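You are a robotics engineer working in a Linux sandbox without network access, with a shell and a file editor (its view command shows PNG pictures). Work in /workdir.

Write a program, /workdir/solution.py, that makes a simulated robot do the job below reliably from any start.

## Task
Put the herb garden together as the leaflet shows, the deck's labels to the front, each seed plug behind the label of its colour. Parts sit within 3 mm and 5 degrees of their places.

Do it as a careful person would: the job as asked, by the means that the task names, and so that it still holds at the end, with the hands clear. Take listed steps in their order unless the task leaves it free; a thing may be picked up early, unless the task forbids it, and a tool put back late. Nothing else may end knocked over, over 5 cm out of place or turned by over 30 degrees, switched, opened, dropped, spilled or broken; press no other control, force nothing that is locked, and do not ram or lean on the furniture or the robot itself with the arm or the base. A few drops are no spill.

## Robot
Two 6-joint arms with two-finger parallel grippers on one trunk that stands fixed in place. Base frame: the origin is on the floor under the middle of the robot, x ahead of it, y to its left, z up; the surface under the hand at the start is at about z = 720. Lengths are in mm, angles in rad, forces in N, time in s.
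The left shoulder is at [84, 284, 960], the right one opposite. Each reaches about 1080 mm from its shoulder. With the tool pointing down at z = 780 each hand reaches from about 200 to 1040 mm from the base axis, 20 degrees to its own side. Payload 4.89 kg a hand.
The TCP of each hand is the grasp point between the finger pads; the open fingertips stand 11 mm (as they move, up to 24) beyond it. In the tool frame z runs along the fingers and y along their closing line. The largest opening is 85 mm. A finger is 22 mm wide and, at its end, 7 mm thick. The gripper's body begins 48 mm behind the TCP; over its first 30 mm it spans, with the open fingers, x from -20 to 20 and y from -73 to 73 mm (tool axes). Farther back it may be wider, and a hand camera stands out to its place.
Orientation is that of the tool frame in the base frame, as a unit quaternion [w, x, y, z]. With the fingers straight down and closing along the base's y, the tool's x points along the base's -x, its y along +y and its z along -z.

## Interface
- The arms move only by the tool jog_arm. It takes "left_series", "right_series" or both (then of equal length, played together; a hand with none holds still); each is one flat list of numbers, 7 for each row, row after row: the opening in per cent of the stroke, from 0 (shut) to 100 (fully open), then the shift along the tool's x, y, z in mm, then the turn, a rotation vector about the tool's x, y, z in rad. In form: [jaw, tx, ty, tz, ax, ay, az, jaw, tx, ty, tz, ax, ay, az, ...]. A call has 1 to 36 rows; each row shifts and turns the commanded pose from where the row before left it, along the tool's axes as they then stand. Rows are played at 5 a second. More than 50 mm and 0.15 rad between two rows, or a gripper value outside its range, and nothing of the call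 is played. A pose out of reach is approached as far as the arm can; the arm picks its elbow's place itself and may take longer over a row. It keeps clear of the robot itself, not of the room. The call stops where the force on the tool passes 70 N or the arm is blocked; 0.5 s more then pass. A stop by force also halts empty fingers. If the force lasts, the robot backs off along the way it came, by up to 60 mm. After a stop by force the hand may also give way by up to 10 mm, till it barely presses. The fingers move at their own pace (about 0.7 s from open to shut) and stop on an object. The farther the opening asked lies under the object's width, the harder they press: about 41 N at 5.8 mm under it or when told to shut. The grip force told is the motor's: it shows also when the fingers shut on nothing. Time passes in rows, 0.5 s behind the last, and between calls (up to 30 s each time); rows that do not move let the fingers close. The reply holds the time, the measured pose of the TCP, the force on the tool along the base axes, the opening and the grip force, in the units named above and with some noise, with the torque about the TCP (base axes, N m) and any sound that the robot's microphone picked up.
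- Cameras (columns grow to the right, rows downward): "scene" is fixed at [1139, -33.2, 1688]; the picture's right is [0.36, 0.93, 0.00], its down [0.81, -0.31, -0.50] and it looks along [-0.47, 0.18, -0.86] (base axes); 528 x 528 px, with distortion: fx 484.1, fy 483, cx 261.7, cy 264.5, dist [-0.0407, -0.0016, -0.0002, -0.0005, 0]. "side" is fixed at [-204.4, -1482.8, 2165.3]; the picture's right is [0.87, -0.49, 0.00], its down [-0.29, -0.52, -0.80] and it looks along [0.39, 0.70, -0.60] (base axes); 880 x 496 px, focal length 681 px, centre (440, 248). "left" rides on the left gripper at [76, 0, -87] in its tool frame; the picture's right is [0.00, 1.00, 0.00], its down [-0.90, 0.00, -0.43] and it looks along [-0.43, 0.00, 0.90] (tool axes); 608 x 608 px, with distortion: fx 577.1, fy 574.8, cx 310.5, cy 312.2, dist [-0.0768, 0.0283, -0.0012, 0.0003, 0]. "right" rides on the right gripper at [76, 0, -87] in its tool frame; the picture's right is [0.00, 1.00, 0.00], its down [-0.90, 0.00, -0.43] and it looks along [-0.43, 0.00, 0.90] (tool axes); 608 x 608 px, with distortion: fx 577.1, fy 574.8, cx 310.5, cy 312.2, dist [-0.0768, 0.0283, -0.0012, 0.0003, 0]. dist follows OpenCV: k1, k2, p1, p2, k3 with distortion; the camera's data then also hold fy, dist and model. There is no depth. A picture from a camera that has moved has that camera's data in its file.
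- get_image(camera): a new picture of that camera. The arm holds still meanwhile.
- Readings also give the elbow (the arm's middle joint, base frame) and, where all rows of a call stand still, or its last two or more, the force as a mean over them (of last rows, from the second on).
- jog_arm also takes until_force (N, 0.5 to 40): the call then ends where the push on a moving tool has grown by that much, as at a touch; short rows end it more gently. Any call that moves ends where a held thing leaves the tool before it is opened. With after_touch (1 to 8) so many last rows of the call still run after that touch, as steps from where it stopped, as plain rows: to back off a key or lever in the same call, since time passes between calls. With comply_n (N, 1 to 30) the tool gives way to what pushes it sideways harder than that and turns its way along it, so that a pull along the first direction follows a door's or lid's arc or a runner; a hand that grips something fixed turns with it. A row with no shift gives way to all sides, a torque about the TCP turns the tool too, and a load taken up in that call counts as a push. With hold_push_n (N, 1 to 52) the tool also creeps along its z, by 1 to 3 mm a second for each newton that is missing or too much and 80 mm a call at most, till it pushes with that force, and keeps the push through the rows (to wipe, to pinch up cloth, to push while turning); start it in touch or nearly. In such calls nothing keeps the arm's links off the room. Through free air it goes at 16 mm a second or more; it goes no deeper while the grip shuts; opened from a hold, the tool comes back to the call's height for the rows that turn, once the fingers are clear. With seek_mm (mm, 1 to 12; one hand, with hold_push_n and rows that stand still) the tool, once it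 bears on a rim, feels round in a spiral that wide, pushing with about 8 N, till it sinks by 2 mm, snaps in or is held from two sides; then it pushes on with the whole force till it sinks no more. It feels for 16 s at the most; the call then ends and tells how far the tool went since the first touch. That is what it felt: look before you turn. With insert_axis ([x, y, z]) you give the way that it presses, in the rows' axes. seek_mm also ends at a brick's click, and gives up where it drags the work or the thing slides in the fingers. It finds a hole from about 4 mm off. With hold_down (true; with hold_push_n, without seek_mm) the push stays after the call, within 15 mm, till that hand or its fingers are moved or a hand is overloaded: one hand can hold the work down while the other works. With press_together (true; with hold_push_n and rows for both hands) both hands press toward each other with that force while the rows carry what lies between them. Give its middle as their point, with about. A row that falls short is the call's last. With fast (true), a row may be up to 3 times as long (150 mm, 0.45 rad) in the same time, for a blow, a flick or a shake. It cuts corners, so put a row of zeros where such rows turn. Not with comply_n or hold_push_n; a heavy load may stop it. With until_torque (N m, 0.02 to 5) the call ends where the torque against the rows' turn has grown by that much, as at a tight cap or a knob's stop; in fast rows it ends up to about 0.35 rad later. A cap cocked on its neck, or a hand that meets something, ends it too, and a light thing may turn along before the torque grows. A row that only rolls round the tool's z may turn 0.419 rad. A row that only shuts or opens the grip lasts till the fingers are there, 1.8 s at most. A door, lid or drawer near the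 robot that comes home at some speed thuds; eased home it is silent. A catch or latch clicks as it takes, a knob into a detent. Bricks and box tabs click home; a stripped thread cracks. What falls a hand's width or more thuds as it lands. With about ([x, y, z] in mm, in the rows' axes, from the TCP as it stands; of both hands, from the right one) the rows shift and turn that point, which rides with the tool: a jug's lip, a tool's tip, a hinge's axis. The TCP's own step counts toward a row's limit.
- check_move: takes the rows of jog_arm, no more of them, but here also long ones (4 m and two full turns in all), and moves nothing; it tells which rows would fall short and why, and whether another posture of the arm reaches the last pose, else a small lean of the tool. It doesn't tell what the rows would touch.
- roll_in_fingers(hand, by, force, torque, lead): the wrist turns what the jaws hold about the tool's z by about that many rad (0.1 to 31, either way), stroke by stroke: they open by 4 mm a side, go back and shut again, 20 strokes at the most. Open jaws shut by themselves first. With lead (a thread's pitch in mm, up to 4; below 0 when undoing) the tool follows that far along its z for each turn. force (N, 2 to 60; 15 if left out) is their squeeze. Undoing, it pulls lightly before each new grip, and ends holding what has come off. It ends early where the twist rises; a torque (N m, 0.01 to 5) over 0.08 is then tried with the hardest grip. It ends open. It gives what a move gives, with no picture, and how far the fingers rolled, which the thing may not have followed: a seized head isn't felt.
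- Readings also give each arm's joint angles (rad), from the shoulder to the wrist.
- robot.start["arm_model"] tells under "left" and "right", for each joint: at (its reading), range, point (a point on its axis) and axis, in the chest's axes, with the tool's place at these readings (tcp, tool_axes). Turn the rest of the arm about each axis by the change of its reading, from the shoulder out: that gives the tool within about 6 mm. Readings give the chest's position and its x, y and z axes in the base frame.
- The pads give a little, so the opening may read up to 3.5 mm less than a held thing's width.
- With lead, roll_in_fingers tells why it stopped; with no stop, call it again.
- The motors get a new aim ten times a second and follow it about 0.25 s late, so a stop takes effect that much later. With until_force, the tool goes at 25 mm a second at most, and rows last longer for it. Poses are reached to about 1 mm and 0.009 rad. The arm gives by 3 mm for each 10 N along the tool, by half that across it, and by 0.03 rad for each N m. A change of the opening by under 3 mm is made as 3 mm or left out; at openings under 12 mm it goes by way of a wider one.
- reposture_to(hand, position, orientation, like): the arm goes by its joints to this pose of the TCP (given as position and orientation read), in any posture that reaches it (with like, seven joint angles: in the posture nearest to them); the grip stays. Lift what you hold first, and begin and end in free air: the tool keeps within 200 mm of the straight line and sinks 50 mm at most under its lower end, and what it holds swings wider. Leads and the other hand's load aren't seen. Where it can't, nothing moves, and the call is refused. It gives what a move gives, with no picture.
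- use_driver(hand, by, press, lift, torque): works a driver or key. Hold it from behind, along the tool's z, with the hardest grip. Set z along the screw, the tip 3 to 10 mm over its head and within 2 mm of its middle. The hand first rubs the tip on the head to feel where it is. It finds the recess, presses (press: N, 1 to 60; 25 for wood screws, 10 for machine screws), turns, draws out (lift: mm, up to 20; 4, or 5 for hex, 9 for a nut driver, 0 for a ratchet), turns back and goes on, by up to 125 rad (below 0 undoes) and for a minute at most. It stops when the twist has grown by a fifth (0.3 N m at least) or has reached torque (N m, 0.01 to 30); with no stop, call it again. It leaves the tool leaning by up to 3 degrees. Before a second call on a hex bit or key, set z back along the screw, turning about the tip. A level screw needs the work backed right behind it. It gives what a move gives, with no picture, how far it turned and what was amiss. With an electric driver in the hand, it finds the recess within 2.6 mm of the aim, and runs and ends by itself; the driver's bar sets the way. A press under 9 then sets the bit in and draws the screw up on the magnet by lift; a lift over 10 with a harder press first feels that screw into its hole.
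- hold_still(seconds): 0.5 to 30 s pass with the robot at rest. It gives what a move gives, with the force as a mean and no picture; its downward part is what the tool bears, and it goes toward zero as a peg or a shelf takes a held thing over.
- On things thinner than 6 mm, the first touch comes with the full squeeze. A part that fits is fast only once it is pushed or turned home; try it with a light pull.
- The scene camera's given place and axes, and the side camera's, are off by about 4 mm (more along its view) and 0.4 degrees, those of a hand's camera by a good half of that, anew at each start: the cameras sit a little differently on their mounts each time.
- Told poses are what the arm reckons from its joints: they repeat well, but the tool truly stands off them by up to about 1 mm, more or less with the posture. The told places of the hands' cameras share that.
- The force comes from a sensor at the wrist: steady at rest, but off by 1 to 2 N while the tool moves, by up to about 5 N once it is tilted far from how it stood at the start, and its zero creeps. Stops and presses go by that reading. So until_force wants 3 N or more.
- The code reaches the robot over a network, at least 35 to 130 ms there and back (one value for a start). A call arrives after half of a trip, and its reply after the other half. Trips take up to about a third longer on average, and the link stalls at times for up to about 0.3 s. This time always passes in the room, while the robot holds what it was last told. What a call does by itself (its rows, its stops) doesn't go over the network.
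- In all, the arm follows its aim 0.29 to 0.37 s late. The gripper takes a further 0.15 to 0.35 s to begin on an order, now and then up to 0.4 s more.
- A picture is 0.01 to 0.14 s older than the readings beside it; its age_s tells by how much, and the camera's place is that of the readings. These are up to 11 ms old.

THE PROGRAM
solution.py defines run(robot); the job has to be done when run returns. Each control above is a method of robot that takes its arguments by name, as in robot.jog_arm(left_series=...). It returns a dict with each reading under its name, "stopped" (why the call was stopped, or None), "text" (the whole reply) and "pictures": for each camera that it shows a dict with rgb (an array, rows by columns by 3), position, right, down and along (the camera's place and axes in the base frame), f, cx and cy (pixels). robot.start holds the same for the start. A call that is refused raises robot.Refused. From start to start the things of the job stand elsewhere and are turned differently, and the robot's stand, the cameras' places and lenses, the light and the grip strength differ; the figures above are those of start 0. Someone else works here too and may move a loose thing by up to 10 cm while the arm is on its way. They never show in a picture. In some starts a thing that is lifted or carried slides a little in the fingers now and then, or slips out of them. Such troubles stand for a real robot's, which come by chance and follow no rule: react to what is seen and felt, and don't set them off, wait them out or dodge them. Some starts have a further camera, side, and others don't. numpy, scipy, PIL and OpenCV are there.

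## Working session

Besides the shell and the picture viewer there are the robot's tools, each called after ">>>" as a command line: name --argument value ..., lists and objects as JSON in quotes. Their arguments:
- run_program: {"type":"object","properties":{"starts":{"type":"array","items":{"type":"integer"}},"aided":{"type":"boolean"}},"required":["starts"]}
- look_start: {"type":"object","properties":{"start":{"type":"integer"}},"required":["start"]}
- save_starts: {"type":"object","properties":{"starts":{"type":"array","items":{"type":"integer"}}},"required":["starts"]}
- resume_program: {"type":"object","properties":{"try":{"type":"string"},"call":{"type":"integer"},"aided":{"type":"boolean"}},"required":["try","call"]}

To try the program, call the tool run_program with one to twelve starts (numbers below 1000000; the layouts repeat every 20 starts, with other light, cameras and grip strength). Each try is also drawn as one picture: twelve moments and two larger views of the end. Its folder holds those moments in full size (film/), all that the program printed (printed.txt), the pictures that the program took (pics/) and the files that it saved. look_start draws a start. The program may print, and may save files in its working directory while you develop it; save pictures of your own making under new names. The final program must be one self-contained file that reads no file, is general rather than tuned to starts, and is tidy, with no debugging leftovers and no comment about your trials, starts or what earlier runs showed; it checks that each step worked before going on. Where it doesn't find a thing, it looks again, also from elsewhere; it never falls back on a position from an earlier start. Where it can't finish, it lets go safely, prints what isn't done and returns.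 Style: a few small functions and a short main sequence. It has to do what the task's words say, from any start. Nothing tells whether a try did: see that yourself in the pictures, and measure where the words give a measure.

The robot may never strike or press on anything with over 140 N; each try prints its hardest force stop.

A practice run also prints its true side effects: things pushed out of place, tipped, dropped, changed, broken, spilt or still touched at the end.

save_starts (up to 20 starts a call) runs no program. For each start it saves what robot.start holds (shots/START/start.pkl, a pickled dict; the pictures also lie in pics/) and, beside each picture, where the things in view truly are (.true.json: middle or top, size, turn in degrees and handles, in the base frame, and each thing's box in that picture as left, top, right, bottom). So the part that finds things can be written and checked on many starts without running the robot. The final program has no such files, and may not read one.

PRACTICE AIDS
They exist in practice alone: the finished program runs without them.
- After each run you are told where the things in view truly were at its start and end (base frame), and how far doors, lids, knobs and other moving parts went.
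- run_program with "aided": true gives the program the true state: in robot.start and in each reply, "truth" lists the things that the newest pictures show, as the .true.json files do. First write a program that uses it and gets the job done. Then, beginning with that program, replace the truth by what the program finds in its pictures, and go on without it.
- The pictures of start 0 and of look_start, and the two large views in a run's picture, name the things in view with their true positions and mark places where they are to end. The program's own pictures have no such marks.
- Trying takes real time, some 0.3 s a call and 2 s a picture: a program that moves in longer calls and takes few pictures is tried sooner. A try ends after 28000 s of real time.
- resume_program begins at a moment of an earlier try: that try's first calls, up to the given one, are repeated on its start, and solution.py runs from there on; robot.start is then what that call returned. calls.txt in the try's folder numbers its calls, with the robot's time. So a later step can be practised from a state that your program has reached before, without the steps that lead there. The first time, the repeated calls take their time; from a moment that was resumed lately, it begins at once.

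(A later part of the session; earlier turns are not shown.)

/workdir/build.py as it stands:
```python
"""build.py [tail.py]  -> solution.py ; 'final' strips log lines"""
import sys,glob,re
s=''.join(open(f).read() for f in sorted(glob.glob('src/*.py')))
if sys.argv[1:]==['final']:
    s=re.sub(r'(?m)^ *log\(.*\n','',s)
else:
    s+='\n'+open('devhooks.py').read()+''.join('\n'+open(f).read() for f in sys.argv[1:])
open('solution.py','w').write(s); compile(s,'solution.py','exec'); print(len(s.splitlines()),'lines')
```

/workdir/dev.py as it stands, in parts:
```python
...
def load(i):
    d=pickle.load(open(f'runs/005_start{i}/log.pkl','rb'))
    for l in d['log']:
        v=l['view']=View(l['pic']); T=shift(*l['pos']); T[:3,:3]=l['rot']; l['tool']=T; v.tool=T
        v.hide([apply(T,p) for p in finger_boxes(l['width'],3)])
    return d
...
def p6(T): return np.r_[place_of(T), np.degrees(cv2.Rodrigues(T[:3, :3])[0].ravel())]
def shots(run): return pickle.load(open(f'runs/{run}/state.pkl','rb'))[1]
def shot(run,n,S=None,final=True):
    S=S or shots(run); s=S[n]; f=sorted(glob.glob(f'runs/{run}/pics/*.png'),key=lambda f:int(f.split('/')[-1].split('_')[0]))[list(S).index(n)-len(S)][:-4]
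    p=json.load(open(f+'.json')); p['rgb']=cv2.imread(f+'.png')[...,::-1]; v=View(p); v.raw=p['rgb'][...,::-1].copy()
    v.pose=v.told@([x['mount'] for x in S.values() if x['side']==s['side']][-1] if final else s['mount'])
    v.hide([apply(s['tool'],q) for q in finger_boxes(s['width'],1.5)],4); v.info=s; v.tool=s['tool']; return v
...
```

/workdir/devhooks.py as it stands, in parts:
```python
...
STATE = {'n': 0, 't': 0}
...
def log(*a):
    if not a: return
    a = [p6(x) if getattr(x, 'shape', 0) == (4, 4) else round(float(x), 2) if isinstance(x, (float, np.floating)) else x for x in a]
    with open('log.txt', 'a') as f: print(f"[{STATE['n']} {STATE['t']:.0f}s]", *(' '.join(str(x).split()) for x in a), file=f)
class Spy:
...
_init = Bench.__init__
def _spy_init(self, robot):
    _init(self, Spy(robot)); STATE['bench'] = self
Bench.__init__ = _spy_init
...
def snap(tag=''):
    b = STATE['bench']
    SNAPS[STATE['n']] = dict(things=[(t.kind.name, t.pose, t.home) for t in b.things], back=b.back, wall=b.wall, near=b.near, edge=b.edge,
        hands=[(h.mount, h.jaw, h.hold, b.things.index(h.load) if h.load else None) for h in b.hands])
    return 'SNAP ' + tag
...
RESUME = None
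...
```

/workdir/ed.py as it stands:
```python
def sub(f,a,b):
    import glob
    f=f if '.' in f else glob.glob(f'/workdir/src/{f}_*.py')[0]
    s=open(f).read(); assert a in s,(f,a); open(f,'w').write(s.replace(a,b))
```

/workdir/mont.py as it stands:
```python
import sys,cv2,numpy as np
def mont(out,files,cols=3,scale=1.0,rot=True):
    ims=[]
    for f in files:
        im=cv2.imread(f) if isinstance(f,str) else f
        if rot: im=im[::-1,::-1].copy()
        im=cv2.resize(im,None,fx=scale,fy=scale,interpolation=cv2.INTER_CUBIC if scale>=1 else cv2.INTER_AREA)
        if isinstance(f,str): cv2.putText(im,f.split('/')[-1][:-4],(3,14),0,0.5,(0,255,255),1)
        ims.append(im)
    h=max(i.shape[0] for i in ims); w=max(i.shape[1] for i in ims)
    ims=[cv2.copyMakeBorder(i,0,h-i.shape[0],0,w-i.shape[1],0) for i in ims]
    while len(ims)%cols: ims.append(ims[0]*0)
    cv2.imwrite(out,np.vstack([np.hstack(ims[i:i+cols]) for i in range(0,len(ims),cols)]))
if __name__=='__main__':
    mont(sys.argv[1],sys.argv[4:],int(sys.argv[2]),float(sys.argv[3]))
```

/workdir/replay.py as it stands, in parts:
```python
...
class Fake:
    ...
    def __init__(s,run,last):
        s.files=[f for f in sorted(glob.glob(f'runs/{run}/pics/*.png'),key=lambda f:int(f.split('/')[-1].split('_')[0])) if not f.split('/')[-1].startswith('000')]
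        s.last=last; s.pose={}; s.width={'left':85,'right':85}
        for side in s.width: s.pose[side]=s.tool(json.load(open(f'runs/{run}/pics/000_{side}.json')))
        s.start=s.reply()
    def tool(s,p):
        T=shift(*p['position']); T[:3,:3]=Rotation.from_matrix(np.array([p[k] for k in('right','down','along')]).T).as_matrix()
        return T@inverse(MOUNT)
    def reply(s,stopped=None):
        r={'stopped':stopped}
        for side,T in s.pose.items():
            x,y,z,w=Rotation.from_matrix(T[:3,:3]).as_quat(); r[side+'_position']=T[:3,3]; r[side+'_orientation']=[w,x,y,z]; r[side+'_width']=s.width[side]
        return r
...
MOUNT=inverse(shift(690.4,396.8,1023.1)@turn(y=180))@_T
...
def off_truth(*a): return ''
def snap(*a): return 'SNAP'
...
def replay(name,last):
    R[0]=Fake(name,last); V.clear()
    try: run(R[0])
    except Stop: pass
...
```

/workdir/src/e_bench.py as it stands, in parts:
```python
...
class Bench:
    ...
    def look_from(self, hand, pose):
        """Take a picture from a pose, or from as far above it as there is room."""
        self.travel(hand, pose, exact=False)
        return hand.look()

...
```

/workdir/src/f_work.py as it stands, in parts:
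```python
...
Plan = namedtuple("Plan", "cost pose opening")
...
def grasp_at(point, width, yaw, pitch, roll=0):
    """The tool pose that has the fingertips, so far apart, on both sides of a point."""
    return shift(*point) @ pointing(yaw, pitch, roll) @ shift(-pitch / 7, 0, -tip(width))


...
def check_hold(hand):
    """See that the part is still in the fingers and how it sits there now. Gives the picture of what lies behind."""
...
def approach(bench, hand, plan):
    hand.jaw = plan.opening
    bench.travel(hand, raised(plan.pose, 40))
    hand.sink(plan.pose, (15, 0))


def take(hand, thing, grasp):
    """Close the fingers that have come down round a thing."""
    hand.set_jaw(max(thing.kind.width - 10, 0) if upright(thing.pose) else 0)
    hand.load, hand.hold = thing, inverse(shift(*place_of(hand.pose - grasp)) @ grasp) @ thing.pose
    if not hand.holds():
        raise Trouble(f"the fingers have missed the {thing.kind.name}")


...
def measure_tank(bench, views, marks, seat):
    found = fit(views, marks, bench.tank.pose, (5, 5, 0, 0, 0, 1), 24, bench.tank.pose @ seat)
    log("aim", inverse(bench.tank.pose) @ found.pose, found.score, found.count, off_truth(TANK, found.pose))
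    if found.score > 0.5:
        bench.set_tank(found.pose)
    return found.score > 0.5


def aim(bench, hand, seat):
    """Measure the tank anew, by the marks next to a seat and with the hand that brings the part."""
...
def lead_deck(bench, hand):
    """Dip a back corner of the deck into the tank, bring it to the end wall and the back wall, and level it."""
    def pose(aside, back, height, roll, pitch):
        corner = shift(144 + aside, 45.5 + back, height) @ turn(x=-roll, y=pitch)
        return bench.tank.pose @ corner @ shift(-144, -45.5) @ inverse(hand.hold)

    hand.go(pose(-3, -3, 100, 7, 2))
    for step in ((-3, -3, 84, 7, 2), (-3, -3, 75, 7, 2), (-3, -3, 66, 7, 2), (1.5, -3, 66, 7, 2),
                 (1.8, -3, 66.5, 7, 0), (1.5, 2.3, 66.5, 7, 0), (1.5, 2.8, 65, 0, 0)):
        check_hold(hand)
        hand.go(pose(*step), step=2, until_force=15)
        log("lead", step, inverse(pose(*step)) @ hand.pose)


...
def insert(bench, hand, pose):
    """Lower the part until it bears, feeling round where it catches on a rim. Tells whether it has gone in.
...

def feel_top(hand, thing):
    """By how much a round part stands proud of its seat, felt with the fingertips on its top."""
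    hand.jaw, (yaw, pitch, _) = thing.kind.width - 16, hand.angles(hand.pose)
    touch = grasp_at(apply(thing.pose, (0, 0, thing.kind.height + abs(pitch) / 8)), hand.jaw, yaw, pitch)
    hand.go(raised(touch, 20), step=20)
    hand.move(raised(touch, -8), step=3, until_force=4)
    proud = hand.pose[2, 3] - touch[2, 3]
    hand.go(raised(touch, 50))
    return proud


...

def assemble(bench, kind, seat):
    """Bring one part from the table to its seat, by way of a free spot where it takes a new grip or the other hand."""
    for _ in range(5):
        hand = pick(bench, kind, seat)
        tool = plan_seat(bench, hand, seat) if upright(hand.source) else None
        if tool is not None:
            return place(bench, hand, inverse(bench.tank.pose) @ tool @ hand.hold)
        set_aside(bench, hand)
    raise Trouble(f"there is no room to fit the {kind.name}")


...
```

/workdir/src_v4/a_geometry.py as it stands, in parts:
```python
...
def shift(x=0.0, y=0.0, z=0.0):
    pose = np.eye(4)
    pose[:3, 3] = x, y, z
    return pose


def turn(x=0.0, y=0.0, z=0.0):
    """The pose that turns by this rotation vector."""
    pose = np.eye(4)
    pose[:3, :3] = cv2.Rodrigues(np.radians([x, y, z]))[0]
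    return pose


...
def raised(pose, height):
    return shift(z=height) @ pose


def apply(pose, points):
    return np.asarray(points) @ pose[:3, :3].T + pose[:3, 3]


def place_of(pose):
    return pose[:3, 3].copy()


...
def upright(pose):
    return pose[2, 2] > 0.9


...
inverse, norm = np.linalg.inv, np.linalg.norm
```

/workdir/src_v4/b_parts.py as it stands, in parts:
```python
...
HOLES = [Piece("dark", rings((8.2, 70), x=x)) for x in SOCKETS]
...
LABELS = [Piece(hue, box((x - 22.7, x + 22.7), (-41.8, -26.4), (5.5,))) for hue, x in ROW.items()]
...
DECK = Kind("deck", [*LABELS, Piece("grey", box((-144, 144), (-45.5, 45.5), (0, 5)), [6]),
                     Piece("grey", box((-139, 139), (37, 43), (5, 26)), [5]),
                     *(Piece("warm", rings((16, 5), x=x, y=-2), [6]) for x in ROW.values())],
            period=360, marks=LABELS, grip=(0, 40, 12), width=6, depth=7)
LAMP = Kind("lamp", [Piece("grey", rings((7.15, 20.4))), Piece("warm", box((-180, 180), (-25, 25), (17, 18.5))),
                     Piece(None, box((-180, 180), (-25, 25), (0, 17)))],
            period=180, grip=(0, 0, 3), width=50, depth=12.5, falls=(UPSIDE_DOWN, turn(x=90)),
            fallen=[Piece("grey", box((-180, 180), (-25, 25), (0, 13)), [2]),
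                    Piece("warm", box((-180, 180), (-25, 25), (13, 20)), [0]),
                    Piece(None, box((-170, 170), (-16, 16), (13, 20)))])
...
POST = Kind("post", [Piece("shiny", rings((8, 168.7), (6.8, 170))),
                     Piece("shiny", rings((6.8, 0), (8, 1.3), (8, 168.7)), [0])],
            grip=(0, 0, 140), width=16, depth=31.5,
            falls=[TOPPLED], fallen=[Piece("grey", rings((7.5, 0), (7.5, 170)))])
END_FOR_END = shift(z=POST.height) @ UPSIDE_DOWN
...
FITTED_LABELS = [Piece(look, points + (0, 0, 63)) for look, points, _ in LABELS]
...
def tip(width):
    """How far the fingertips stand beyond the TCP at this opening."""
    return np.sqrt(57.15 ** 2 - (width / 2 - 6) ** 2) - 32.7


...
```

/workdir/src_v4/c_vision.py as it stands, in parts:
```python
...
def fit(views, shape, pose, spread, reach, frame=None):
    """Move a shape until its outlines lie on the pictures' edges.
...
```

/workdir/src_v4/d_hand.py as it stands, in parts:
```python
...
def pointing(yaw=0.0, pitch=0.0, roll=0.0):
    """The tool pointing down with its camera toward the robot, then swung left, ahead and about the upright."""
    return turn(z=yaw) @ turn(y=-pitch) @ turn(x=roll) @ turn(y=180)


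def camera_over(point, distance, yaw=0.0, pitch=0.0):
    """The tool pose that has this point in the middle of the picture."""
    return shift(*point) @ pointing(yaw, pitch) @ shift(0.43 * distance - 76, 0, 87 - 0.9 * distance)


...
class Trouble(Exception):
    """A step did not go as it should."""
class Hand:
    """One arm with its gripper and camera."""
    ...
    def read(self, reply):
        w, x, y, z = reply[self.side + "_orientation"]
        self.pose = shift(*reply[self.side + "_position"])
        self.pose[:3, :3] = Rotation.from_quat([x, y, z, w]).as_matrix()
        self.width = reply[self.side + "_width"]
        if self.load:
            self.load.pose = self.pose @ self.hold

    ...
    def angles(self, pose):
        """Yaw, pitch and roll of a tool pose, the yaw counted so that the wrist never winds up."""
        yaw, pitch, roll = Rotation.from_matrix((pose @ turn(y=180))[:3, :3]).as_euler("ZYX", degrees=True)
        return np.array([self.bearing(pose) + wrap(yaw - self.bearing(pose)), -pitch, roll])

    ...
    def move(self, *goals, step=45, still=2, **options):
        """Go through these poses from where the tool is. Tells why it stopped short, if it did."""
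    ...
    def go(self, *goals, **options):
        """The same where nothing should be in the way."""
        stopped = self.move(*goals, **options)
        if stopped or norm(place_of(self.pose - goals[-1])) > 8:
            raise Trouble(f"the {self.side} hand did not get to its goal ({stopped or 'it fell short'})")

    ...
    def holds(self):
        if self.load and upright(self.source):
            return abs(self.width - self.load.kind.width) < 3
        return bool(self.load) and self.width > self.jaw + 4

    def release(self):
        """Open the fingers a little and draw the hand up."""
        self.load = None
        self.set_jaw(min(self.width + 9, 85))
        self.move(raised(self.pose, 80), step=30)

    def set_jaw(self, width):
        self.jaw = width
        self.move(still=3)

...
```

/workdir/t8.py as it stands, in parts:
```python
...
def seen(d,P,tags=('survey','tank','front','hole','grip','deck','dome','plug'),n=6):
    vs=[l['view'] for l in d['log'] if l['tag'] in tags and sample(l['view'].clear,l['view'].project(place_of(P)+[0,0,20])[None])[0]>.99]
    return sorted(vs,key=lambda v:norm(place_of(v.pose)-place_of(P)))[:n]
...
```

```bash
cd /workdir; cat > t42.py <<'E'
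from dev import *
for i,r in ((1,'017_start1'),(2,'017_start2'),(5,'017_start5'),(10,'019_start10'),(13,'020_start13'),(15,'020_start15')):
    st=pickle.load(open(f'shots/{i}/start.pkl','rb'))
    S=shots(r); fs=sorted(glob.glob(f'runs/{r}/pics/*.png'),key=lambda f:int(f.split('/')[-1].split('_')[0]))[-len(S):]
    for side in ('left','right'):
        h=Hand(type('R',(),{'start':st}),side); d0=np.array(st['pictures'][side]['position'])-apply(h.pose,(75.7,0,-87))
        D=[json.load(open(f[:-4]+'.json'))['position']-apply(s['tool'],(75.7,0,-87)) for s,f in zip(S.values(),fs) if s['side']==side]
        print(r,side,d0,np.mean(D,0),np.std(D,0),st[side+'_position'],st[side+'_orientation'])
E
python3 t42.py; grep -h calibrate runs/017_start{1,2,5}/log.txt runs/019_start10/log.txt runs/020_start1{3,5}/log.txt
```

```text
017_start1 left [ 0.07  0.63 -0.25] [ 0.02  0.59 -0.2 ] [0.18 0.15 0.18] [680.4, 294.6, 1073.1] [0.001, 0.0, 1.0, -0.001]
017_start1 right [ 1.  -0.8  0. ] [ 0.88 -0.91  0.2 ] [0.18 0.19 0.15] [538.5, -156.2, 1066.4] [0.0, 0.0, 1.0, 0.0]
017_start2 left [ 0.4  -0.35 -0.3 ] [ 0.42 -0.58 -0.24] [0.16 0.18 0.16] [554.5, 84.7, 1064.1] [0.0, -0.001, 1.0, 0.0]
017_start2 right [-1.6   0.25  0.  ] [-1.47  0.22  0.21] [0.17 0.18 0.17] [525.9, -342.2, 1082.6] [0.0, -0.001, 1.0, 0.0]
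017_start5 left [ 0.2  0.4 -0.2] [ 0.26  0.58 -0.15] [0.21 0.17 0.17] [593.7, 389.1, 1029.9] [0.0, -0.002, 1.0, 0.0]
017_start5 right [ 0.4  -1.05  0.4 ] [ 0.45 -1.19  0.22] [0.17 0.16 0.16] [594.7, -164.6, 1039.8] [0.0, -0.002, 1.0, -0.002]
019_start10 left [-0.7  0.2 -0.1] [-0.6   0.29 -0.2 ] [0.14 0.15 0.18] [534.0, 170.4, 991.2] [0.0, 0.0, 1.0, 0.0]
019_start10 right [1.4 0.4 0.1] [1.36 0.48 0.24] [0.19 0.16 0.14] [621.3, -319.3, 1065.3] [0.0, 0.0, 1.0, 0.0]
020_start13 left [ 0.87  0.15 -0.15] [ 0.65  0.07 -0.21] [0.17 0.17 0.18] [579.9, 162.2, 1073.8] [0.001, 0.001, 1.0, 0.0]
020_start13 right [-0.7 -0.8  0.3] [-0.82 -1.08  0.22] [0.19 0.15 0.17] [518.1, -306.2, 989.9] [0.0, 0.0, 1.0, 0.0]
020_start15 left [-0.4  0.5  0.1] [-0.29  0.4  -0.15] [0.15 0.18 0.16] [532.7, 269.3, 985.2] [0.0, 0.0, 1.0, 0.0]
020_start15 right [ 1.2 -0.1  0.1] [ 1.1  -0.11  0.17] [0.17 0.14 0.15] [539.9, -308.9, 990.8] [0.0, 0.0, 1.0, 0.0]
[28 43s] calibrate left [ 0.35 1.06 -2.86 -0.02 -0.03 0.32 0.55 0.5 0. 0. 0. -0.43] 1.0
[39 62s] calibrate right [ 0.92 -0.66 -0.02 -0. -0.12 -0. -1.03 -0.44 0. 0. 0. 0.3 ] 1.0
[28 43s] calibrate left [-1.67 -1.05 -0.84 -0.16 -0. -0.03 -2.51 -0.92 0. 0. 0. 0.04] 0.99
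[39 62s] calibrate right [ 0.23 -0.9 5.93 0.21 0.12 -0.13 0.54 2.79 0. 0. 0. 0.1 ] 1.0
[28 43s] calibrate left [ 1.92 -0.29 1.27 0.07 -0.19 -0.02 0.03 -0.02 0. 0. 0. 0.17] 1.0
[39 63s] calibrate right [ 0.33 1.71 -0.39 -0.03 -0.09 0.1 -3.42 0.09 0. 0. 0. 0. ] 0.98
[28 48s] calibrate left [-0.34 -1.02 4.4 -0.14 0.07 -0.05 -2.63 -0.7 0. 0. 0. 0.51] 1.0 9
[39 66s] calibrate right [ 1.28 -1.3 -1.3 -0.04 0.23 0.14 -0.13 0.33 0. 0. 0. -0.82] 0.99 9
[28 49s] calibrate left [ 1.11 -2.64 -0.11 0.1 0.04 -0.06 1.43 0.36 0. 0. 0. 1.16] 1.0 9
[39 69s] calibrate right [ 1.07 2.02 4.08 0.04 0.06 0.04 -0.94 0.46 0. 0. 0. -0.31] 1.0 9
[28 47s] calibrate left [ 0.33 -2.13 1.61 0.12 -0.05 0.15 1.59 3.31 0. 0. 0. -0.02] 1.0 9
[39 66s] calibrate right [ 1.25 -1.05 0.62 0.04 0.14 -0.02 -0.84 -0.44 0. 0. 0. 0.34] 1.0 9
```

```bash
cd /workdir
cat > t39.py <<'E'
from dev import *
for r in sorted(glob.glob('runs/02[36]_start*')):
    r=r[5:]; S=shots(r); ns=[n for n,s in S.items() if s['load']=='deck'][:10]
    if not ns: continue
    h0=S[ns[0]]['hold']; vs=[shot(r,n,S) for n in ns]
    off=np.mean([place_of(v.told)-apply(v.tool,(75.7,0,-87)) for v in vs],0)
    h0=inverse(shift(*off)@vs[0].tool)@vs[0].tool@h0; h0=shift(y=-apply(h0,DECK.grip)[1])@h0
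    for v in vs: v.tool=shift(*off)@v.tool
    def step(v,h,spread): return inverse(v.tool)@fit([v],LABELS,v.tool@h,spread,16,v.tool@shift(z=15)).pose
    d=lambda h:p6(shift(z=-15)@h@inverse(h0)@shift(z=15))[[0,1,2,4,5]]
    h1=step(vs[0],h0,(1,3,0,0,0,.3)); out=[d(h1)]
    for spread,bias in (((.3,1,5,.3,3,.3),0),((.3,0.3,5,0.3,3,0.3),0),((.3,0,5,0,3,0),0),((.3,1,5,.3,3,.3),1),((.3,1,5,.3,3,.3),2)):
        h=h1 if bias==2 else h0; b=inverse(step(vs[0],h0,spread))@h0 if bias==1 else np.eye(4)
        for v in vs[1:]: h=step(v,h,spread)@b
        out.append(d(h)[[0,2,3]])
    print(r,*out)
E
python3 t39.py
```

```text
023_start120 [-1.13 -0.1   0.   -0.    0.2 ] [ 0.01 -0.19 -0.59] [ 0.02 -0.18 -0.59] [ 0.19 -0.21 -0.71] [-0.02  0.94 -0.42] [-0.37 -0.23 -0.22]
023_start121 [0.5  0.21 0.   0.   0.03] [ 0.42  0.02 -0.06] [ 0.45 -0.38  0.21] [ 1.   -0.47  0.06] [-0.08  0.32 -0.28] [ 0.6  -0.25 -0.06]
023_start122 [-0.12  0.49  0.   -0.   -0.06] [-0.01 -4.04 13.61] [-0.08 -2.49 11.39] [ 0.43 -1.79  9.3 ] [ 1.14 -5.26 14.57] [0.08 1.2  5.73]
023_start123 [-0.97 -0.65  0.    0.   -0.06] [ 0.34 -0.99 -0.25] [ 0.36 -1.57  0.12] [ 0.34 -1.56  0.33] [ 0.24 -0.08  0.18] [-0.07 -0.57 -0.15]
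023_start124 [ 0.02 -0.17  0.    0.   -0.04] [ 0.02 -0.26  0.53] [0.04 0.4  0.11] [-0.29  0.7  -0.07] [ 0.    0.64 -0.27] [ 0.03 -0.2   0.49]
023_start126 [-0.4   0.46 -0.   -0.    0.11] [-0.08 -0.25 -0.29] [-0.14  0.53 -0.8 ] [-0.88  1.32 -0.78] [-0.34  0.23 -0.07] [-0.17 -0.33 -0.13]
023_start127 [-0.96 -0.39  0.   -0.   -0.09] [-0.19 -0.87 -0.19] [-0.24 -0.46 -0.45] [-1.03 -0.02 -0.23] [ 0.02  1.37 -1.31] [-0.5  -0.37 -0.25]
023_start128 [-1.31  0.12 -0.   -0.    0.14] [-0.15 -0.35 -0.83] [-0.09 -0.77 -0.6 ] [-1.38  0.06  0.21] [-0.26  1.15 -0.63] [-1.26  0.62 -0.49]
023_start131 [-0.5  -0.3   0.   -0.   -0.02] [ 0.59  0.65 -1.48] [ 0.54 -0.08 -0.94] [-0.38  0.12 -0.  ] [ 0.24  0.06 -0.18] [ 0.51  0.54 -1.32]
023_start133 [3.46 3.17 0.   0.   0.41] [-0.27  5.62 -0.85] [-0.26  5.64 -0.88] [-0.3   6.02 -0.94] [ 0.23 -0.51  0.13] [ 2.33  1.9  -1.12]
023_start137 [-1.12 -0.05  0.   -0.    0.04] [-0.13 -0.78 -0.07] [-0.21 -0.34 -0.31] [-0.63  0.1  -0.19] [-0.01  0.38  0.07] [-1.13  0.54 -0.16]
023_start138 [-0.7  -0.28 -0.    0.   -0.04] [-0.22 -0.48 -0.16] [-0.21 -0.53 -0.18] [-0.33  1.07 -0.99] [-0.16  0.32 -0.04] [-0.34 -0.26 -0.1 ]
026_start120 [-0.3  -0.31  0.    0.    0.05] [-0.41  5.07  0.45] [-0.41  5.31  0.32] [-0.29  5.41  0.12] [-0.39  5.79  0.18] [-0.47  5.06  0.53]
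026_start125 [-0.78  0.55 -0.   -0.   -0.  ] [-0.35  3.16 -0.48] [-0.3   3.21 -0.54] [-0.66  3.74 -0.44] [-0.15  4.1  -0.52] [-0.53  3.21 -0.32]
026_start129 [ 1.32 -0.71  0.   -0.    0.07] [-0.28  0.98  0.83] [-0.37  2.27 -0.01] [-0.81  2.6  -0.31] [-0.3   1.54 -1.08] [-0.04  0.17  1.05]
026_start130 [-0.5  -0.11  0.    0.   -0.02] [-0.33 -0.65  0.09] [-0.35 -0.42 -0.05] [-0.61 -0.07 -0.03] [ 0.03 -0.22 -0.03] [-0.48 -0.4   0.07]
026_start132 [-0.    0.28  0.   -0.    0.  ] [ 0.   -0.06  0.25] [-0.02 -0.02 -0.46] [-0.05  0.15 -0.76] [0.   0.4  0.07] [-0.01  0.04  0.18]
026_start134 [ 3.78 -2.   -0.    0.    0.26] [-0.01 -0.58  2.62] [-0.01 -0.59  2.62] [-0.01 -0.6   2.69] [  1.38 -36.3   -7.89] [ 1.58 19.43 -2.13]
026_start135 [-0.65  0.43  0.   -0.    0.16] [-0.27 -0.34  0.18] [-0.26  0.06 -0.09] [-0.09  0.33 -0.4 ] [ 0.04  1.   -0.4 ] [-0.44 -0.29  0.32]
026_start139 [ 0.26  0.21 -0.    0.    0.03] [ 0.11  0.88 -0.51] [ 0.08  0.64 -0.33] [-0.25  0.58  0.08] [-0.09 -0.24  0.32] [ 0.12  0.86 -0.52]
026_start140 [ 0.26 -0.04  0.   -0.   -0.06] [ 0.11  0.84 -0.28] [ 0.11  0.83 -0.29] [-0.34  0.84 -0.12] [-0.11  0.35 -0.1 ] [ 0.27  0.79 -0.37]
026_start141 [-0.45 -0.48 -0.   -0.   -0.08] [-0.56  0.16 -0.12] [-0.53 -0.41  0.24] [-0.45 -0.34  0.41] [-0.25  0.51 -0.21] [-0.6   0.39 -0.2 ]
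026_start142 [-0.33 -0.12 -0.    0.   -0.14] [-0.06 -0.57  0.57] [-0.22  0.58 -0.14] [-0.49  1.35 -0.43] [0.07 0.11 0.21] [-0.2  -0.63  0.71]
026_start147 [-0.69  0.05  0.   -0.   -0.12] [-0.22  0.15 -0.06] [-0.24  0.32 -0.18] [-0.77  0.59  0.02] [ 0.12  2.23 -1.38] [-0.41  0.32 -0.01]
```

```bash
cd /workdir; cat > t39.py <<'E'
from dev import *
A=[]
for r in sorted(glob.glob('runs/02[236]_start*')):
    r=r[5:]; S=shots(r); ns=[n for n,s in S.items() if s['load']=='deck'][:10]
    if not ns: continue
    h0=S[ns[0]]['hold']; vs=[shot(r,n,S) for n in ns]
    off=np.mean([place_of(v.told)-apply(v.tool,(75.7,0,-87)) for v in vs],0)
    h0=inverse(shift(*off)@vs[0].tool)@vs[0].tool@h0; h0=shift(y=-apply(h0,DECK.grip)[1])@h0
    for v in vs: v.tool=shift(*off)@v.tool
    def step(v,h,spread): return inverse(v.tool)@fit([v],LABELS,v.tool@h,spread,16,v.tool@shift(z=15)).pose
    C=np.array([(144,45,0),(-144,45,0)]); out=[]
    for spread,mode in (((.3,1,5,.3,3,.3),0),((0,1,5,0,3,0),0),((.3,1,5,.3,3,.3),1),((.3,1,5,.3,3,.3),2),((.3,1,5,.3,.3,.3),0),((.3,1,5,0,0,0),0),((.3,1,5,.1,.1,.1),0)):
        h=h0; e=0
        for v in vs:
            g=step(v,h0 if mode==1 else h,spread)
            if mode<2 or norm(apply(g,C)-apply(h,C),axis=1).max()>1.5: h=g
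            e=max(e,abs(apply(inverse(h0)@h,C)[:,2]).max())
        out.append(e)
    print(r,np.array(out)); A.append(out)
A=np.array(A); A=A[A[:,5]<3]; print(A.mean(0),A.max(0))
E
python3 t39.py
```

```text
022_start100 [3.07 2.19 1.73 1.64 1.34 1.36 1.36]
022_start102 [1.49 1.12 0.94 0.   0.85 0.73 0.74]
022_start103 [2.2  2.9  2.48 1.62 2.13 2.12 2.31]
022_start105 [1.97 3.31 2.04 1.95 1.28 1.1  1.17]
022_start106 [1.83 1.02 1.81 1.81 1.15 0.87 1.07]
022_start109 [4.71 4.54 4.26 3.85 4.08 4.24 4.26]
022_start11 [11.47 10.55  8.77 11.47  7.9   8.34  8.14]
022_start112 [4.54 1.66 0.87 0.   1.19 0.34 0.4 ]
022_start114 [3.56 2.3  1.05 0.   1.47 1.09 0.96]
022_start13 [2.34 1.45 1.22 1.21 0.99 0.94 0.92]
022_start17 [1.55 2.11 0.88 0.   0.74 0.67 0.67]
022_start18 [2.3  2.67 2.74 2.19 2.05 1.61 1.68]
023_start120 [1.86 2.82 2.17 2.02 1.42 1.37 1.44]
023_start121 [1.52 2.41 1.19 0.   0.85 0.67 0.77]
023_start122 [18.73 18.64 16.49 37.75  8.68  8.7   8.69]
023_start123 [1.72 2.77 2.19 1.88 1.5  1.26 1.27]
023_start124 [2.19 1.28 1.24 0.   1.14 0.91 0.98]
023_start126 [1.43 1.34 1.51 1.51 1.27 1.15 1.17]
023_start127 [2.12 2.83 1.55 1.51 1.43 1.41 1.42]
023_start128 [2.55 3.16 2.14 2.14 1.94 1.51 1.53]
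023_start131 [5.13 1.81 0.96 0.   2.04 0.72 0.71]
023_start133 [8.4  8.17 7.94 7.4  6.02 4.86 5.88]
023_start137 [1.8  1.78 1.8  1.8  1.4  1.29 1.3 ]
023_start138 [1.77 2.67 1.85 1.85 1.44 0.77 0.98]
026_start120 [6.41 6.29 6.28 5.34 6.09 5.88 5.96]
026_start125 [4.29 4.1  4.51 3.1  3.48 3.4  3.54]
026_start129 [3.63 2.22 2.14 2.14 2.91 1.95 2.04]
026_start130 [0.88 1.72 0.8  0.   0.6  0.47 0.49]
026_start132 [0.68 0.67 0.56 0.   0.4  0.4  0.4 ]
026_start134 [19.4  20.47  5.71 22.79 18.72 19.1  19.01]
026_start135 [1.34 2.05 1.83 1.83 0.72 0.63 0.73]
026_start139 [2.75 1.57 1.41 0.   1.26 0.76 0.92]
026_start140 [1.64 1.82 1.57 1.57 0.89 0.68 0.92]
026_start141 [2.03 3.52 2.15 2.15 1.31 1.1  1.22]
026_start142 [2.22 1.48 1.3  0.   0.89 0.39 0.58]
026_start147 [1.3  1.68 0.97 0.   0.69 0.62 0.66]
[2.19 2.08 1.55 1.06 1.29 1.   1.06] [5.13 3.52 2.74 2.19 2.91 2.12 2.31]
```

```bash
cd /workdir; cp src_v4/* src/; python3 - <<'E'
from ed import sub
sub('f','''    spread = np.r_[0.3, 1, 5, np.array([0.3, 3, 0.3]) * kind.long]
''','''    spread = np.r_[0.3, 1, 5, np.array([0.3, 3, 0.3]) * (kind in (POST, LAMP))]
''')
sub('f','''        hand.load.pose, hand.hold = seen.pose, inverse(hand.pose) @ seen.pose
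''','''        hand.load.pose, hand.hold = seen.pose, inverse(hand.pose) @ seen.pose
    if kind is DECK and (seen.score < 0.7 or apply(hand.hold, kind.grip)[2] > tip(hand.width) + 4):
        raise Trouble("the deck has slid in the fingers and needs a new grip")
''')
sub('f','''    if thing.kind is POST and apply(inverse(thing.pose), place_of(grasp))[2] < POST.height / 2:
        thing.pose = thing.pose @ END_FOR_END
    hand.set_jaw(max(thing.kind.width - 10, 0) if upright(thing.pose) else 0)
    hand.load, hand.source = thing, thing.pose
    hand.hold = inverse(shift(*place_of(hand.pose - grasp)) @ grasp) @ thing.pose
''','''    hand.set_jaw(max(thing.kind.width - 10, 0) if upright(thing.pose) else 0)
    hand.load, hand.hold = thing, inverse(shift(*place_of(hand.pose - grasp)) @ grasp) @ thing.pose
''')
sub('f','''    take(hand, thing, plan.pose)
    return hand
''','''    elif kind is POST and apply(inverse(thing.pose), place_of(plan.pose))[2] < POST.height / 2:
        thing.pose = thing.pose @ END_FOR_END
    hand.source = thing.pose
    take(hand, thing, plan.pose)
    return hand
''')
sub('d','''        self.mount = np.eye(4)
        self.load, self.hold, self.source = None, None, None
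        self.read(robot.start)
        self.jaw = self.width
''','''        self.mount, self.offset = np.eye(4), np.zeros(3)
        self.load, self.hold, self.source = None, None, None
        self.read(robot.start)
        self.offset = robot.start["pictures"][side]["position"] - apply(self.pose, CAMERA)
        self.pose, self.jaw = shift(*self.offset) @ self.pose, self.width
''')
sub('d','''        self.pose = shift(*reply[self.side + "_position"])
''','''        self.pose = shift(*reply[self.side + "_position"] + self.offset)
''')
sub('d','''    """One arm with its gripper and camera."""
''','''    """One arm with its gripper and camera.

    offset makes the tool's readings agree with the camera's, and mount trues up the camera.
    load is the thing in the fingers, hold its pose in the tool frame and source its pose before it was picked.
    """
''')
sub('b','''# The middle of the wrist, and palm, body, camera and wrist, in the tool frame.
WRIST = (0, 0, -242)
''','''# The middle of the wrist, the lens, and palm, body, camera and wrist, in the tool frame.
WRIST, CAMERA = (0, 0, -242), (75.7, 0, -87)
''')
sub('d','''    return shift(*point) @ pointing(yaw, pitch) @ shift(0.43 * distance - 76, 0, 87 - 0.9 * distance)
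''','''    return shift(*point) @ pointing(yaw, pitch) @ shift(*distance * np.array([0.43, 0, -0.9]) - CAMERA)
''')
sub('e','''camera @ shift(-76, 0, 87) for''','''camera @ inverse(shift(*CAMERA)) for''')
E
cat > t43.py <<'E'
from dev import *
for r in sorted(glob.glob('runs/02[236]_start*')):
    r=r[5:]; S=shots(r); ns=[n for n,s in S.items() if s['load']=='deck'][:10]
    if not ns: continue
    h0=S[ns[0]]['hold']; vs=[shot(r,n,S) for n in ns]
    off=np.mean([place_of(v.told)-apply(v.tool,(75.7,0,-87)) for v in vs],0)
    h0=inverse(shift(*off)@vs[0].tool)@vs[0].tool@h0; h=h0=shift(y=-apply(h0,DECK.grip)[1])@h0; sc=[]; z=[]
    for v in vs:
        v.tool=shift(*off)@v.tool
        fs=[fit([v],LABELS,raised(v.tool@h,-d),(.3,1,5,0,0,0),16,v.tool@shift(z=15)) for d in (0,7,14,21)]
        f=max(fs,key=lambda f:f.score+.15*(f is fs[0])); h=inverse(v.tool)@f.pose; sc.append(f.score); z.append(apply(h,DECK.grip)[2]-tip(6))
    F=v.tool@shift(z=15)
    piv=[fit([v],LABELS,F@turn(y=a)@inverse(F)@f.pose,(.3,1,5,0,0,0),16,F).score for a in (-3,-2,2,3)]
    print(r,round(min(sc),2),np.array(z).round(1),np.array(piv))
E
python3 t43.py
```

```text
022_start100 0.89 [0.  0.7 0.7 0.6 0.8 1.  0.6 1.1 1.1 0.8] [0.42 0.54 0.83 0.66]
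022_start102 0.97 [-0.8 -0.6 -0.9 -1.  -0.6 -0.8 -0.6 -0.8 -0.9 -0.4] [0.84 0.93 0.85 0.75]
022_start103 0.93 [1.1 1.2 1.3 1.2 1.3 1.6 1.4 1.4 1.5 2. ] [0.48 0.71 0.55 0.51]
022_start105 0.92 [-1.4 -1.6 -1.  -1.3 -0.8 -0.9 -0.6 -1.1 -0.4 -0.9] [0.54 0.62 0.82 0.69]
022_start106 0.99 [-0.4  0.1  0.4  0.3  0.7  0.3  0.3  0.6  0.4  0.3] [0.46 0.55 0.72 0.52]
022_start109 0.94 [0.7 3.3 3.5 3.5 4.1 3.5 3.5 3.9 3.9 3.6] [0.5  0.57 0.98 0.71]
022_start11 0.92 [-0.9  6.7  7.2  7.6  7.9  7.8  8.4  7.6  8.   7.9] [0.5  0.57 0.69 0.53]
022_start112 0.94 [-0.4  0.1 -0.5  0.  -0.3 -0.5 -0.2 -0.2 -0.2  0.1] [0.56 0.9  0.78 0.69]
022_start114 1.0 [-0.9 -1.2 -0.9 -0.8 -0.9 -0.9 -1.5 -1.5 -1.1 -1.4] [0.53 0.77 0.75 0.64]
022_start13 0.97 [-1.  -0.1  0.3 -0.3  0.2  0.3  0.3  0.8  0.4  0.5] [0.48 0.58 0.97 0.66]
022_start17 0.9 [ 0.5 -0.2  0.1 -0.4  0.2  0.3  0.2  0.3  0.1  0.2] [0.47 0.59 0.92 0.59]
022_start18 0.9 [-2.4 -1.9 -1.8 -2.1 -1.8 -1.7 -1.4 -1.2 -2.2 -1.6] [0.51 0.74 0.47 0.38]
023_start120 0.94 [-1.2 -1.1 -1.1 -1.3 -1.2 -1.3 -1.4 -0.9 -0.9 -1. ] [0.61 0.91 0.66 0.59]
023_start121 0.98 [ 0.7  0.4  0.3 -0.5 -0.4 -0.1  0.5  0.1  0.1  0.4] [0.75 0.86 0.7  0.59]
023_start122 0.93 [-0.2  7.7  8.5  9.   9.5 10.  10.3  9.7  9.8  7.9] [0.53 0.57 0.92 0.65]
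023_start123 0.98 [-0.9 -0.7 -0.4 -0.7 -0.1 -0.3 -0.  -0.   0.1 -0.6] [0.5  0.62 0.96 0.64]
023_start124 0.99 [0.6 1.6 1.1 0.7 1.2 1.1 1.  0.7 1.3 0.9] [0.45 0.62 0.57 0.52]
023_start126 0.96 [-0.4 -0.6 -0.9 -0.6 -0.8 -0.7 -1.1 -0.4 -0.6 -0.4] [0.53 0.76 0.72 0.6 ]
023_start127 0.98 [-1.1 -1.6 -1.3 -1.4 -1.1 -1.1 -0.6 -1.3 -1.3 -1.3] [0.64 0.75 0.78 0.63]
023_start128 0.96 [-1.9 -2.  -1.7 -0.9 -1.6 -1.3 -1.3 -1.3 -0.9 -1.4] [0.64 0.72 0.92 0.59]
023_start131 0.84 [-1.  -0.1 -0.8 -0.7 -0.7 -0.5 -0.6 -0.2 -0.3 -1. ] [0.41 0.53 0.7  0.6 ]
023_start133 0.92 [5.  4.9 4.5 4.3 4.6 4.7 4.8 4.9 5.  4.5] [0.5  0.78 0.67 0.51]
023_start137 1.0 [-1.3 -1.3 -0.6 -0.7 -0.6 -0.8 -0.7 -0.8 -0.8 -0.6] [0.91 0.98 0.96 0.81]
023_start138 0.86 [-0.4  0.  -0.2 -0.4  0.2 -0.2  0.1  0.   0.5  0.3] [0.46 0.64 0.38 0.39]
026_start120 0.98 [0.1 5.8 6.3 6.2 6.1 6.1 6.  6.1 5.8 6. ] [0.52 0.62 0.74 0.54]
026_start125 0.95 [-0.9 -1.   2.5  2.9  3.4  2.9  3.3  3.4  2.8  2.9] [0.53 0.73 0.73 0.61]
026_start129 0.88 [1.2 1.3 0.8 1.  1.4 1.  1.6 1.4 1.5 1.4] [0.47 0.71 0.68 0.58]
026_start130 0.97 [-0.6 -0.4 -0.4 -0.5 -0.3 -0.3 -0.5 -0.2 -0.  -0.5] [0.54 0.66 0.82 0.66]
026_start132 0.94 [-0.7 -0.6 -0.4 -0.3 -0.5 -0.7 -0.1 -0.1 -0.4 -0.2] [0.88 0.94 1.   0.94]
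026_start134 0.79 [ 4.2 10.1 10.4 18.1 18.2 18.4 18.  18.  18.7 18.7] [0.5  0.52 0.93 0.64]
026_start135 0.97 [-0.7 -0.7 -0.8 -0.8 -0.4 -0.4 -0.6 -0.5 -0.4 -0.4] [0.54 0.81 0.69 0.59]
026_start139 0.99 [ 0.2  0.1 -0.2 -0.1  0.6  0.1 -0.2  0.5  0.3  0.2] [0.44 0.56 0.8  0.49]
026_start140 0.67 [-0.  -0.1 -0.3  0.  -0.4 -0.1  0.5  0.3  0.1  0. ] [0.75 0.93 0.92 0.8 ]
026_start141 0.99 [-0.6 -1.2 -0.6 -0.5 -0.3 -0.1  0.1  0.3  0.3  0.4] [0.45 0.57 0.81 0.57]
026_start142 0.92 [-0.1  0.4  0.2 -0.2 -0.1 -0.1 -0.3 -0.1  0.4  0.5] [0.67 0.96 0.86 0.7 ]
026_start147 0.98 [-0.5  0.2  0.1  0.3  0.4  0.5  0.3  0.5  0.1  0.3] [0.65 0.71 0.92 0.68]
```

```bash
cd /workdir; python3 - <<'E'
from ed import sub
sub('f','''    if kind is DECK and (seen.score < 0.7 or apply(hand.hold, kind.grip)[2] > tip(hand.width) + 4):
''','''    if kind is DECK and apply(inverse(hand.pose) @ seen.pose, kind.grip)[2] > tip(hand.width) + 4:
''')
sub('f','''(-3, -3, 66, 7, 2), (1.5, -3, 66, 7, 2),
                 (1.8, -3, 66.5, 7, 0),''','''(-3, -3, 65, 7, 2), (1.5, -3, 65, 7, 2),
                 (1.8, -3, 66, 7, 0),''')
s=open('src/f_work.py').read()
a=s.index('def feel_top'); b=s.index('def assemble')
s=s[:a]+'''def work_in(bench, hand, seat):
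    """Aim and insert until the part goes in, a post each time a little aside."""
    kind = hand.load.kind
    for aside in np.array([(0, 0), (0, 0), (0, 2), (0, -2), (1.7, 1), (-1.7, -1), (1.7, -1), (-1.7, 1)]):
        aim(bench, hand, seat)
        if insert(bench, hand, bench.tank.pose @ shift(*aside * (kind is POST)) @ seat):
            return
        log("CAUGHT", kind.name)
        check_hold(hand)
    raise Trouble(f"the {kind.name} has not found its seat")


def feels_seated(hand, thing):
    """Whether the top of a part is as high as it should be, felt with the fingertips."""
    kind, (yaw, pitch, _) = thing.kind, hand.angles(hand.pose)
    hand.jaw = max(kind.width - 16, 0)
    touch = grasp_at(apply(thing.pose, (*kind.grip[:2], kind.height + abs(pitch) / 8)), hand.jaw, yaw, pitch)
    hand.go(raised(touch, 20), step=20)
    hand.move(raised(touch, -8), step=3, until_force=4)
    proud = hand.pose[2, 3] - touch[2, 3]
    log("after", proud)
    hand.go(raised(touch, 50))
    thing.pose = raised(thing.pose, max(proud, 0))
    return -4 < proud < 3


def looks_seated(bench, hand, thing, seat):
    """Whether the deck or the lamp is seen over its seat, with no corner up or down."""
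    kind, view = thing.kind, bench.look_from(hand, camera_over(place_of(thing.pose), 400))
    measure_tank(bench, [view], HOLES if kind is DECK else FITTED_LABELS, seat)
    found = fit([view], kind.marks, bench.tank.pose @ seat, (2, 2, 2, 1, 1, 0.5), 8)
    thing.pose, error = found.pose, inverse(bench.tank.pose @ seat) @ found.pose
    rise = (apply(error, kind.points) - kind.points)[:, 2]
    log("after", error, found.score, "rise", rise.min(), rise.max(), off_truth(kind, thing.pose))
    return found.score > 0.5 and norm(error[:2, 3]) < 3 and -5 < rise.min() and rise.max() < 3


def place(bench, hand, seat):
    """Fit the part in the hand and let go. If it does not sit, take it out again.

    A part that slips out right over its seat is checked like one that was let go there.
    """
    thing, kind = hand.load, hand.load.kind
    try:
        work_in(bench, hand, seat)
    except Trouble:
        if hand.holds() or norm((thing.pose - bench.tank.pose @ seat)[:2, 3]) > 10:
            raise
    yaw, pitch, _ = hand.angles(hand.pose)
    hand.release()
    thing.pose = bench.tank.pose @ seat
    felt = kind is LAMP or feels_seated(hand, thing)
    seen = not kind.period or looks_seated(bench, hand, thing, seat)
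    if not (felt and seen):
        grasp = grasp_at(apply(thing.pose, kind.grip), kind.width, yaw, pitch)
        approach(bench, hand, Plan(0, grasp, kind.width + 10))
        take(hand, thing, grasp)
        raise Trouble(f"the {kind.name} did not sit right")
    thing.home, thing.pose = seat, bench.tank.pose @ seat
    log(snap(kind.name))


'''+s[b:]
open('src/f_work.py','w').write(s)
E
grep -h "after \[" runs/02[236]*/log.txt | python3 -c "
import sys,re,numpy as np
for l in sys.stdin:
    v=np.array(re.search(r'after \[(.*?)\]',l)[1].split(),float); deck='truth' in l; L,W=(144,45) if deck else (180,25)
    d=abs(v[3])*W/57.3+abs(v[4])*L/57.3; print('deck' if deck else 'lamp',round(v[2]-d,1),round(v[2]+d,1))" | sort -k1,1 -k3,3n | awk '{printf "%s %s %s; ",$1,$2,$3}'; python3 build.py
```

```text
deck -2.1 -1.4; deck -2.4 -0.9; deck -3.0 -0.6; deck -3.5 -0.5; deck -1.7 -0.1; deck -1.8 -0.1; deck -1.9 -0.0; deck -2.0 0.0; deck -3.4 -0.0; deck -1.0 0.1; deck -1.9 0.1; deck -0.7 0.2; deck -0.7 0.2; deck -1.3 0.2; deck -1.6 0.2; deck -2.5 0.2; deck -2.6 0.2; deck -2.9 0.2; deck -3.0 0.2; deck -0.6 0.3; deck -1.4 0.3; deck -2.4 0.3; deck -0.4 0.4; deck -1.1 0.4; deck -1.1 0.4; deck -1.4 0.4; deck -1.6 0.4; deck -1.8 0.4; deck -1.8 0.5; deck -0.7 0.6; deck -1.4 0.6; deck -2.1 0.6; deck -2.4 0.8; deck -1.0 0.9; deck -1.0 1.0; deck -0.5 1.4; deck 4.4 6.7; lamp -2.9 -0.8; lamp -2.5 -0.7; lamp -2.7 -0.7; lamp -2.8 -0.7; lamp -2.8 -0.7; lamp -2.5 -0.0; lamp -3.5 0.1; lamp -2.1 0.2; lamp -1.6 0.4; lamp -1.9 0.4; lamp -0.8 0.6; lamp -2.4 0.6; lamp -2.1 0.7; lamp -2.6 0.8; lamp -1.7 0.9; lamp -2.3 0.9; lamp -2.4 0.9; lamp -2.4 0.9; lamp -1.0 1.0; lamp -1.9 1.0; lamp -2.2 1.0; lamp -2.3 1.0; lamp -2.3 1.0; lamp -1.3 1.1; lamp -2.0 1.1; lamp -2.4 1.1; lamp -1.2 1.3; lamp -1.8 1.3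; lamp -1.8 1.3; lamp -2.7 1.3; lamp -1.6 1.4; lamp -0.2 1.8; lamp -2.0 2.2; 1276 lines
```

```bash
cd /workdir; python3 - <<'E'
from ed import sub
sub('f','''    rise = (apply(error, kind.points) - kind.points)[:, 2]
''','''    rise = (apply(error, kind.points) - kind.points)[:, 2] / kind.depth
''')
sub('f','''-5 < rise.min() and rise.max() < 3''','''-0.8 < rise.min() and rise.max() < 0.43''')
E
python3 build.py; python3 replay.py 027_start209 90 | tail -22
```

```text
1276 lines
Traceback (most recent call last):
  File "/workdir/replay.py", line 49, in <module>
    if __name__=='__main__': replay(sys.argv[1],int(sys.argv[2]))
                             ~~~~~~^^^^^^^^^^^^^^^^^^^^^^^^^^^^^^
  File "/workdir/replay.py", line 47, in replay
    try: run(R[0])
         ~~~^^^^^^
  File "src/f_work.py", line 435, in run
    bench, todo, failures = Bench(robot), list(LEAFLET), 0
                            ~~~~~^^^^^^^
  File "src/e_bench.py", line 25, in __init__
    self.hands = self.left, self.right = Hand(robot, "left"), Hand(robot, "right")
                                         ~~~~^^^^^^^^^^^^^^^
  File "src/d_hand.py", line 41, in __init__
    self.offset = robot.start["pictures"][side]["position"] - apply(self.pose, CAMERA)
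                  ~~~~~~~~~~~^^^^^^^^^^^^
KeyError: 'pictures'
```

```bash
cd /workdir; python3 - <<'E'
from ed import sub
sub('replay.py',"s.start=s.reply()","s.start=s.reply(); s.start['pictures']={k:{'position':apply(T,CAMERA)} for k,T in s.pose.items()}")
sub('replay.py',"@_T\n","@_T; MOUNT[:3,3]=CAMERA\n")
sub('devhooks.py',"    _init(self, Spy(robot)); STATE['bench'] = self","""    spy = Spy(robot)
    if RESUME:
        offs = pickle.load(open(f'/workdir/runs/{RESUME[0]}/state.pkl', 'rb'))[0][RESUME[1]].get('offsets', np.zeros((2, 3))); pics = {}
        for side, off in zip(('left', 'right'), offs):
            w, x, y, z = robot.start[side + '_orientation']
            pics[side] = {'position': robot.start[side + '_position'] + off + Rotation.from_quat([x, y, z, w]).apply(CAMERA)}
        spy.start = dict(robot.start, pictures=pics)
    _init(self, spy); STATE['bench'] = self""")
sub('devhooks.py',"edge=b.edge,","edge=b.edge, offsets=[h.offset for h in b.hands],")
E
python3 build.py; python3 replay.py 027_start209 90 | tail -22
```

```text
1283 lines
59 PICK deck left [750.65 432.1 720. ] [0. 0. 1.] 0.03 [-6.53 0. 0. ]
64 see deck [-0.45 -0.56 0. ] 1.0 
68 hold [0.03 0.54 1.3 0. 0. 0. ] 1.0 6 
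71 hold [-0. -0.12 0.15 0. 0. 0. ] 1.0 6 
73 hold [0.02 0.01 0.05 0. 0. 0. ] 1.0 6 
73 aim [-0.1 0.49 0. -0. 0. 0.28] 1.0 86 
75 hold [ 0.02 -0.03 0.04 0. 0. 0. ] 1.0 6 
75 lead (-3, -3, 84, 7, 2) [ 0. -0. -0. 0. 0. 0.]
78 hold [ 0.01 -0.02 0. 0. 0. 0. ] 1.0 6 
78 lead (-3, -3, 75, 7, 2) [-0. -0. -0. 0. 0. -0.]
80 hold [0.02 0.01 0.04 0. 0. 0. ] 1.0 6 
80 lead (-3, -3, 65, 7, 2) [ 0. -0. 0. 0. 0. 0.]
82 hold [0.01 0.01 0.03 0. 0. 0. ] 1.0 6 
82 lead (1.5, -3, 65, 7, 2) [-0. -0. 0. 0. -0. -0.]
85 hold [0.01 0. 0.03 0. 0. 0. ] 1.0 6 
85 lead (1.8, -3, 66, 7, 0) [-0. -0. -0. 0. -0. 0.]
87 hold [ 0.01 -0. -0. 0. 0. 0. ] 1.0 6 
87 lead (1.5, 2.3, 66.5, 7, 0) [-0. -0. -0. 0. 0. 0.]
89 hold [ 0.01 -0. -0.05 0. 0. 0. ] 1.0 6 
89 lead (1.5, 2.8, 65, 0, 0) [ 0. -0. 0. 0. 0. 0.]
89 insert True [ 2.84 -1.43 -0. ] 6
89 after -8.0
```

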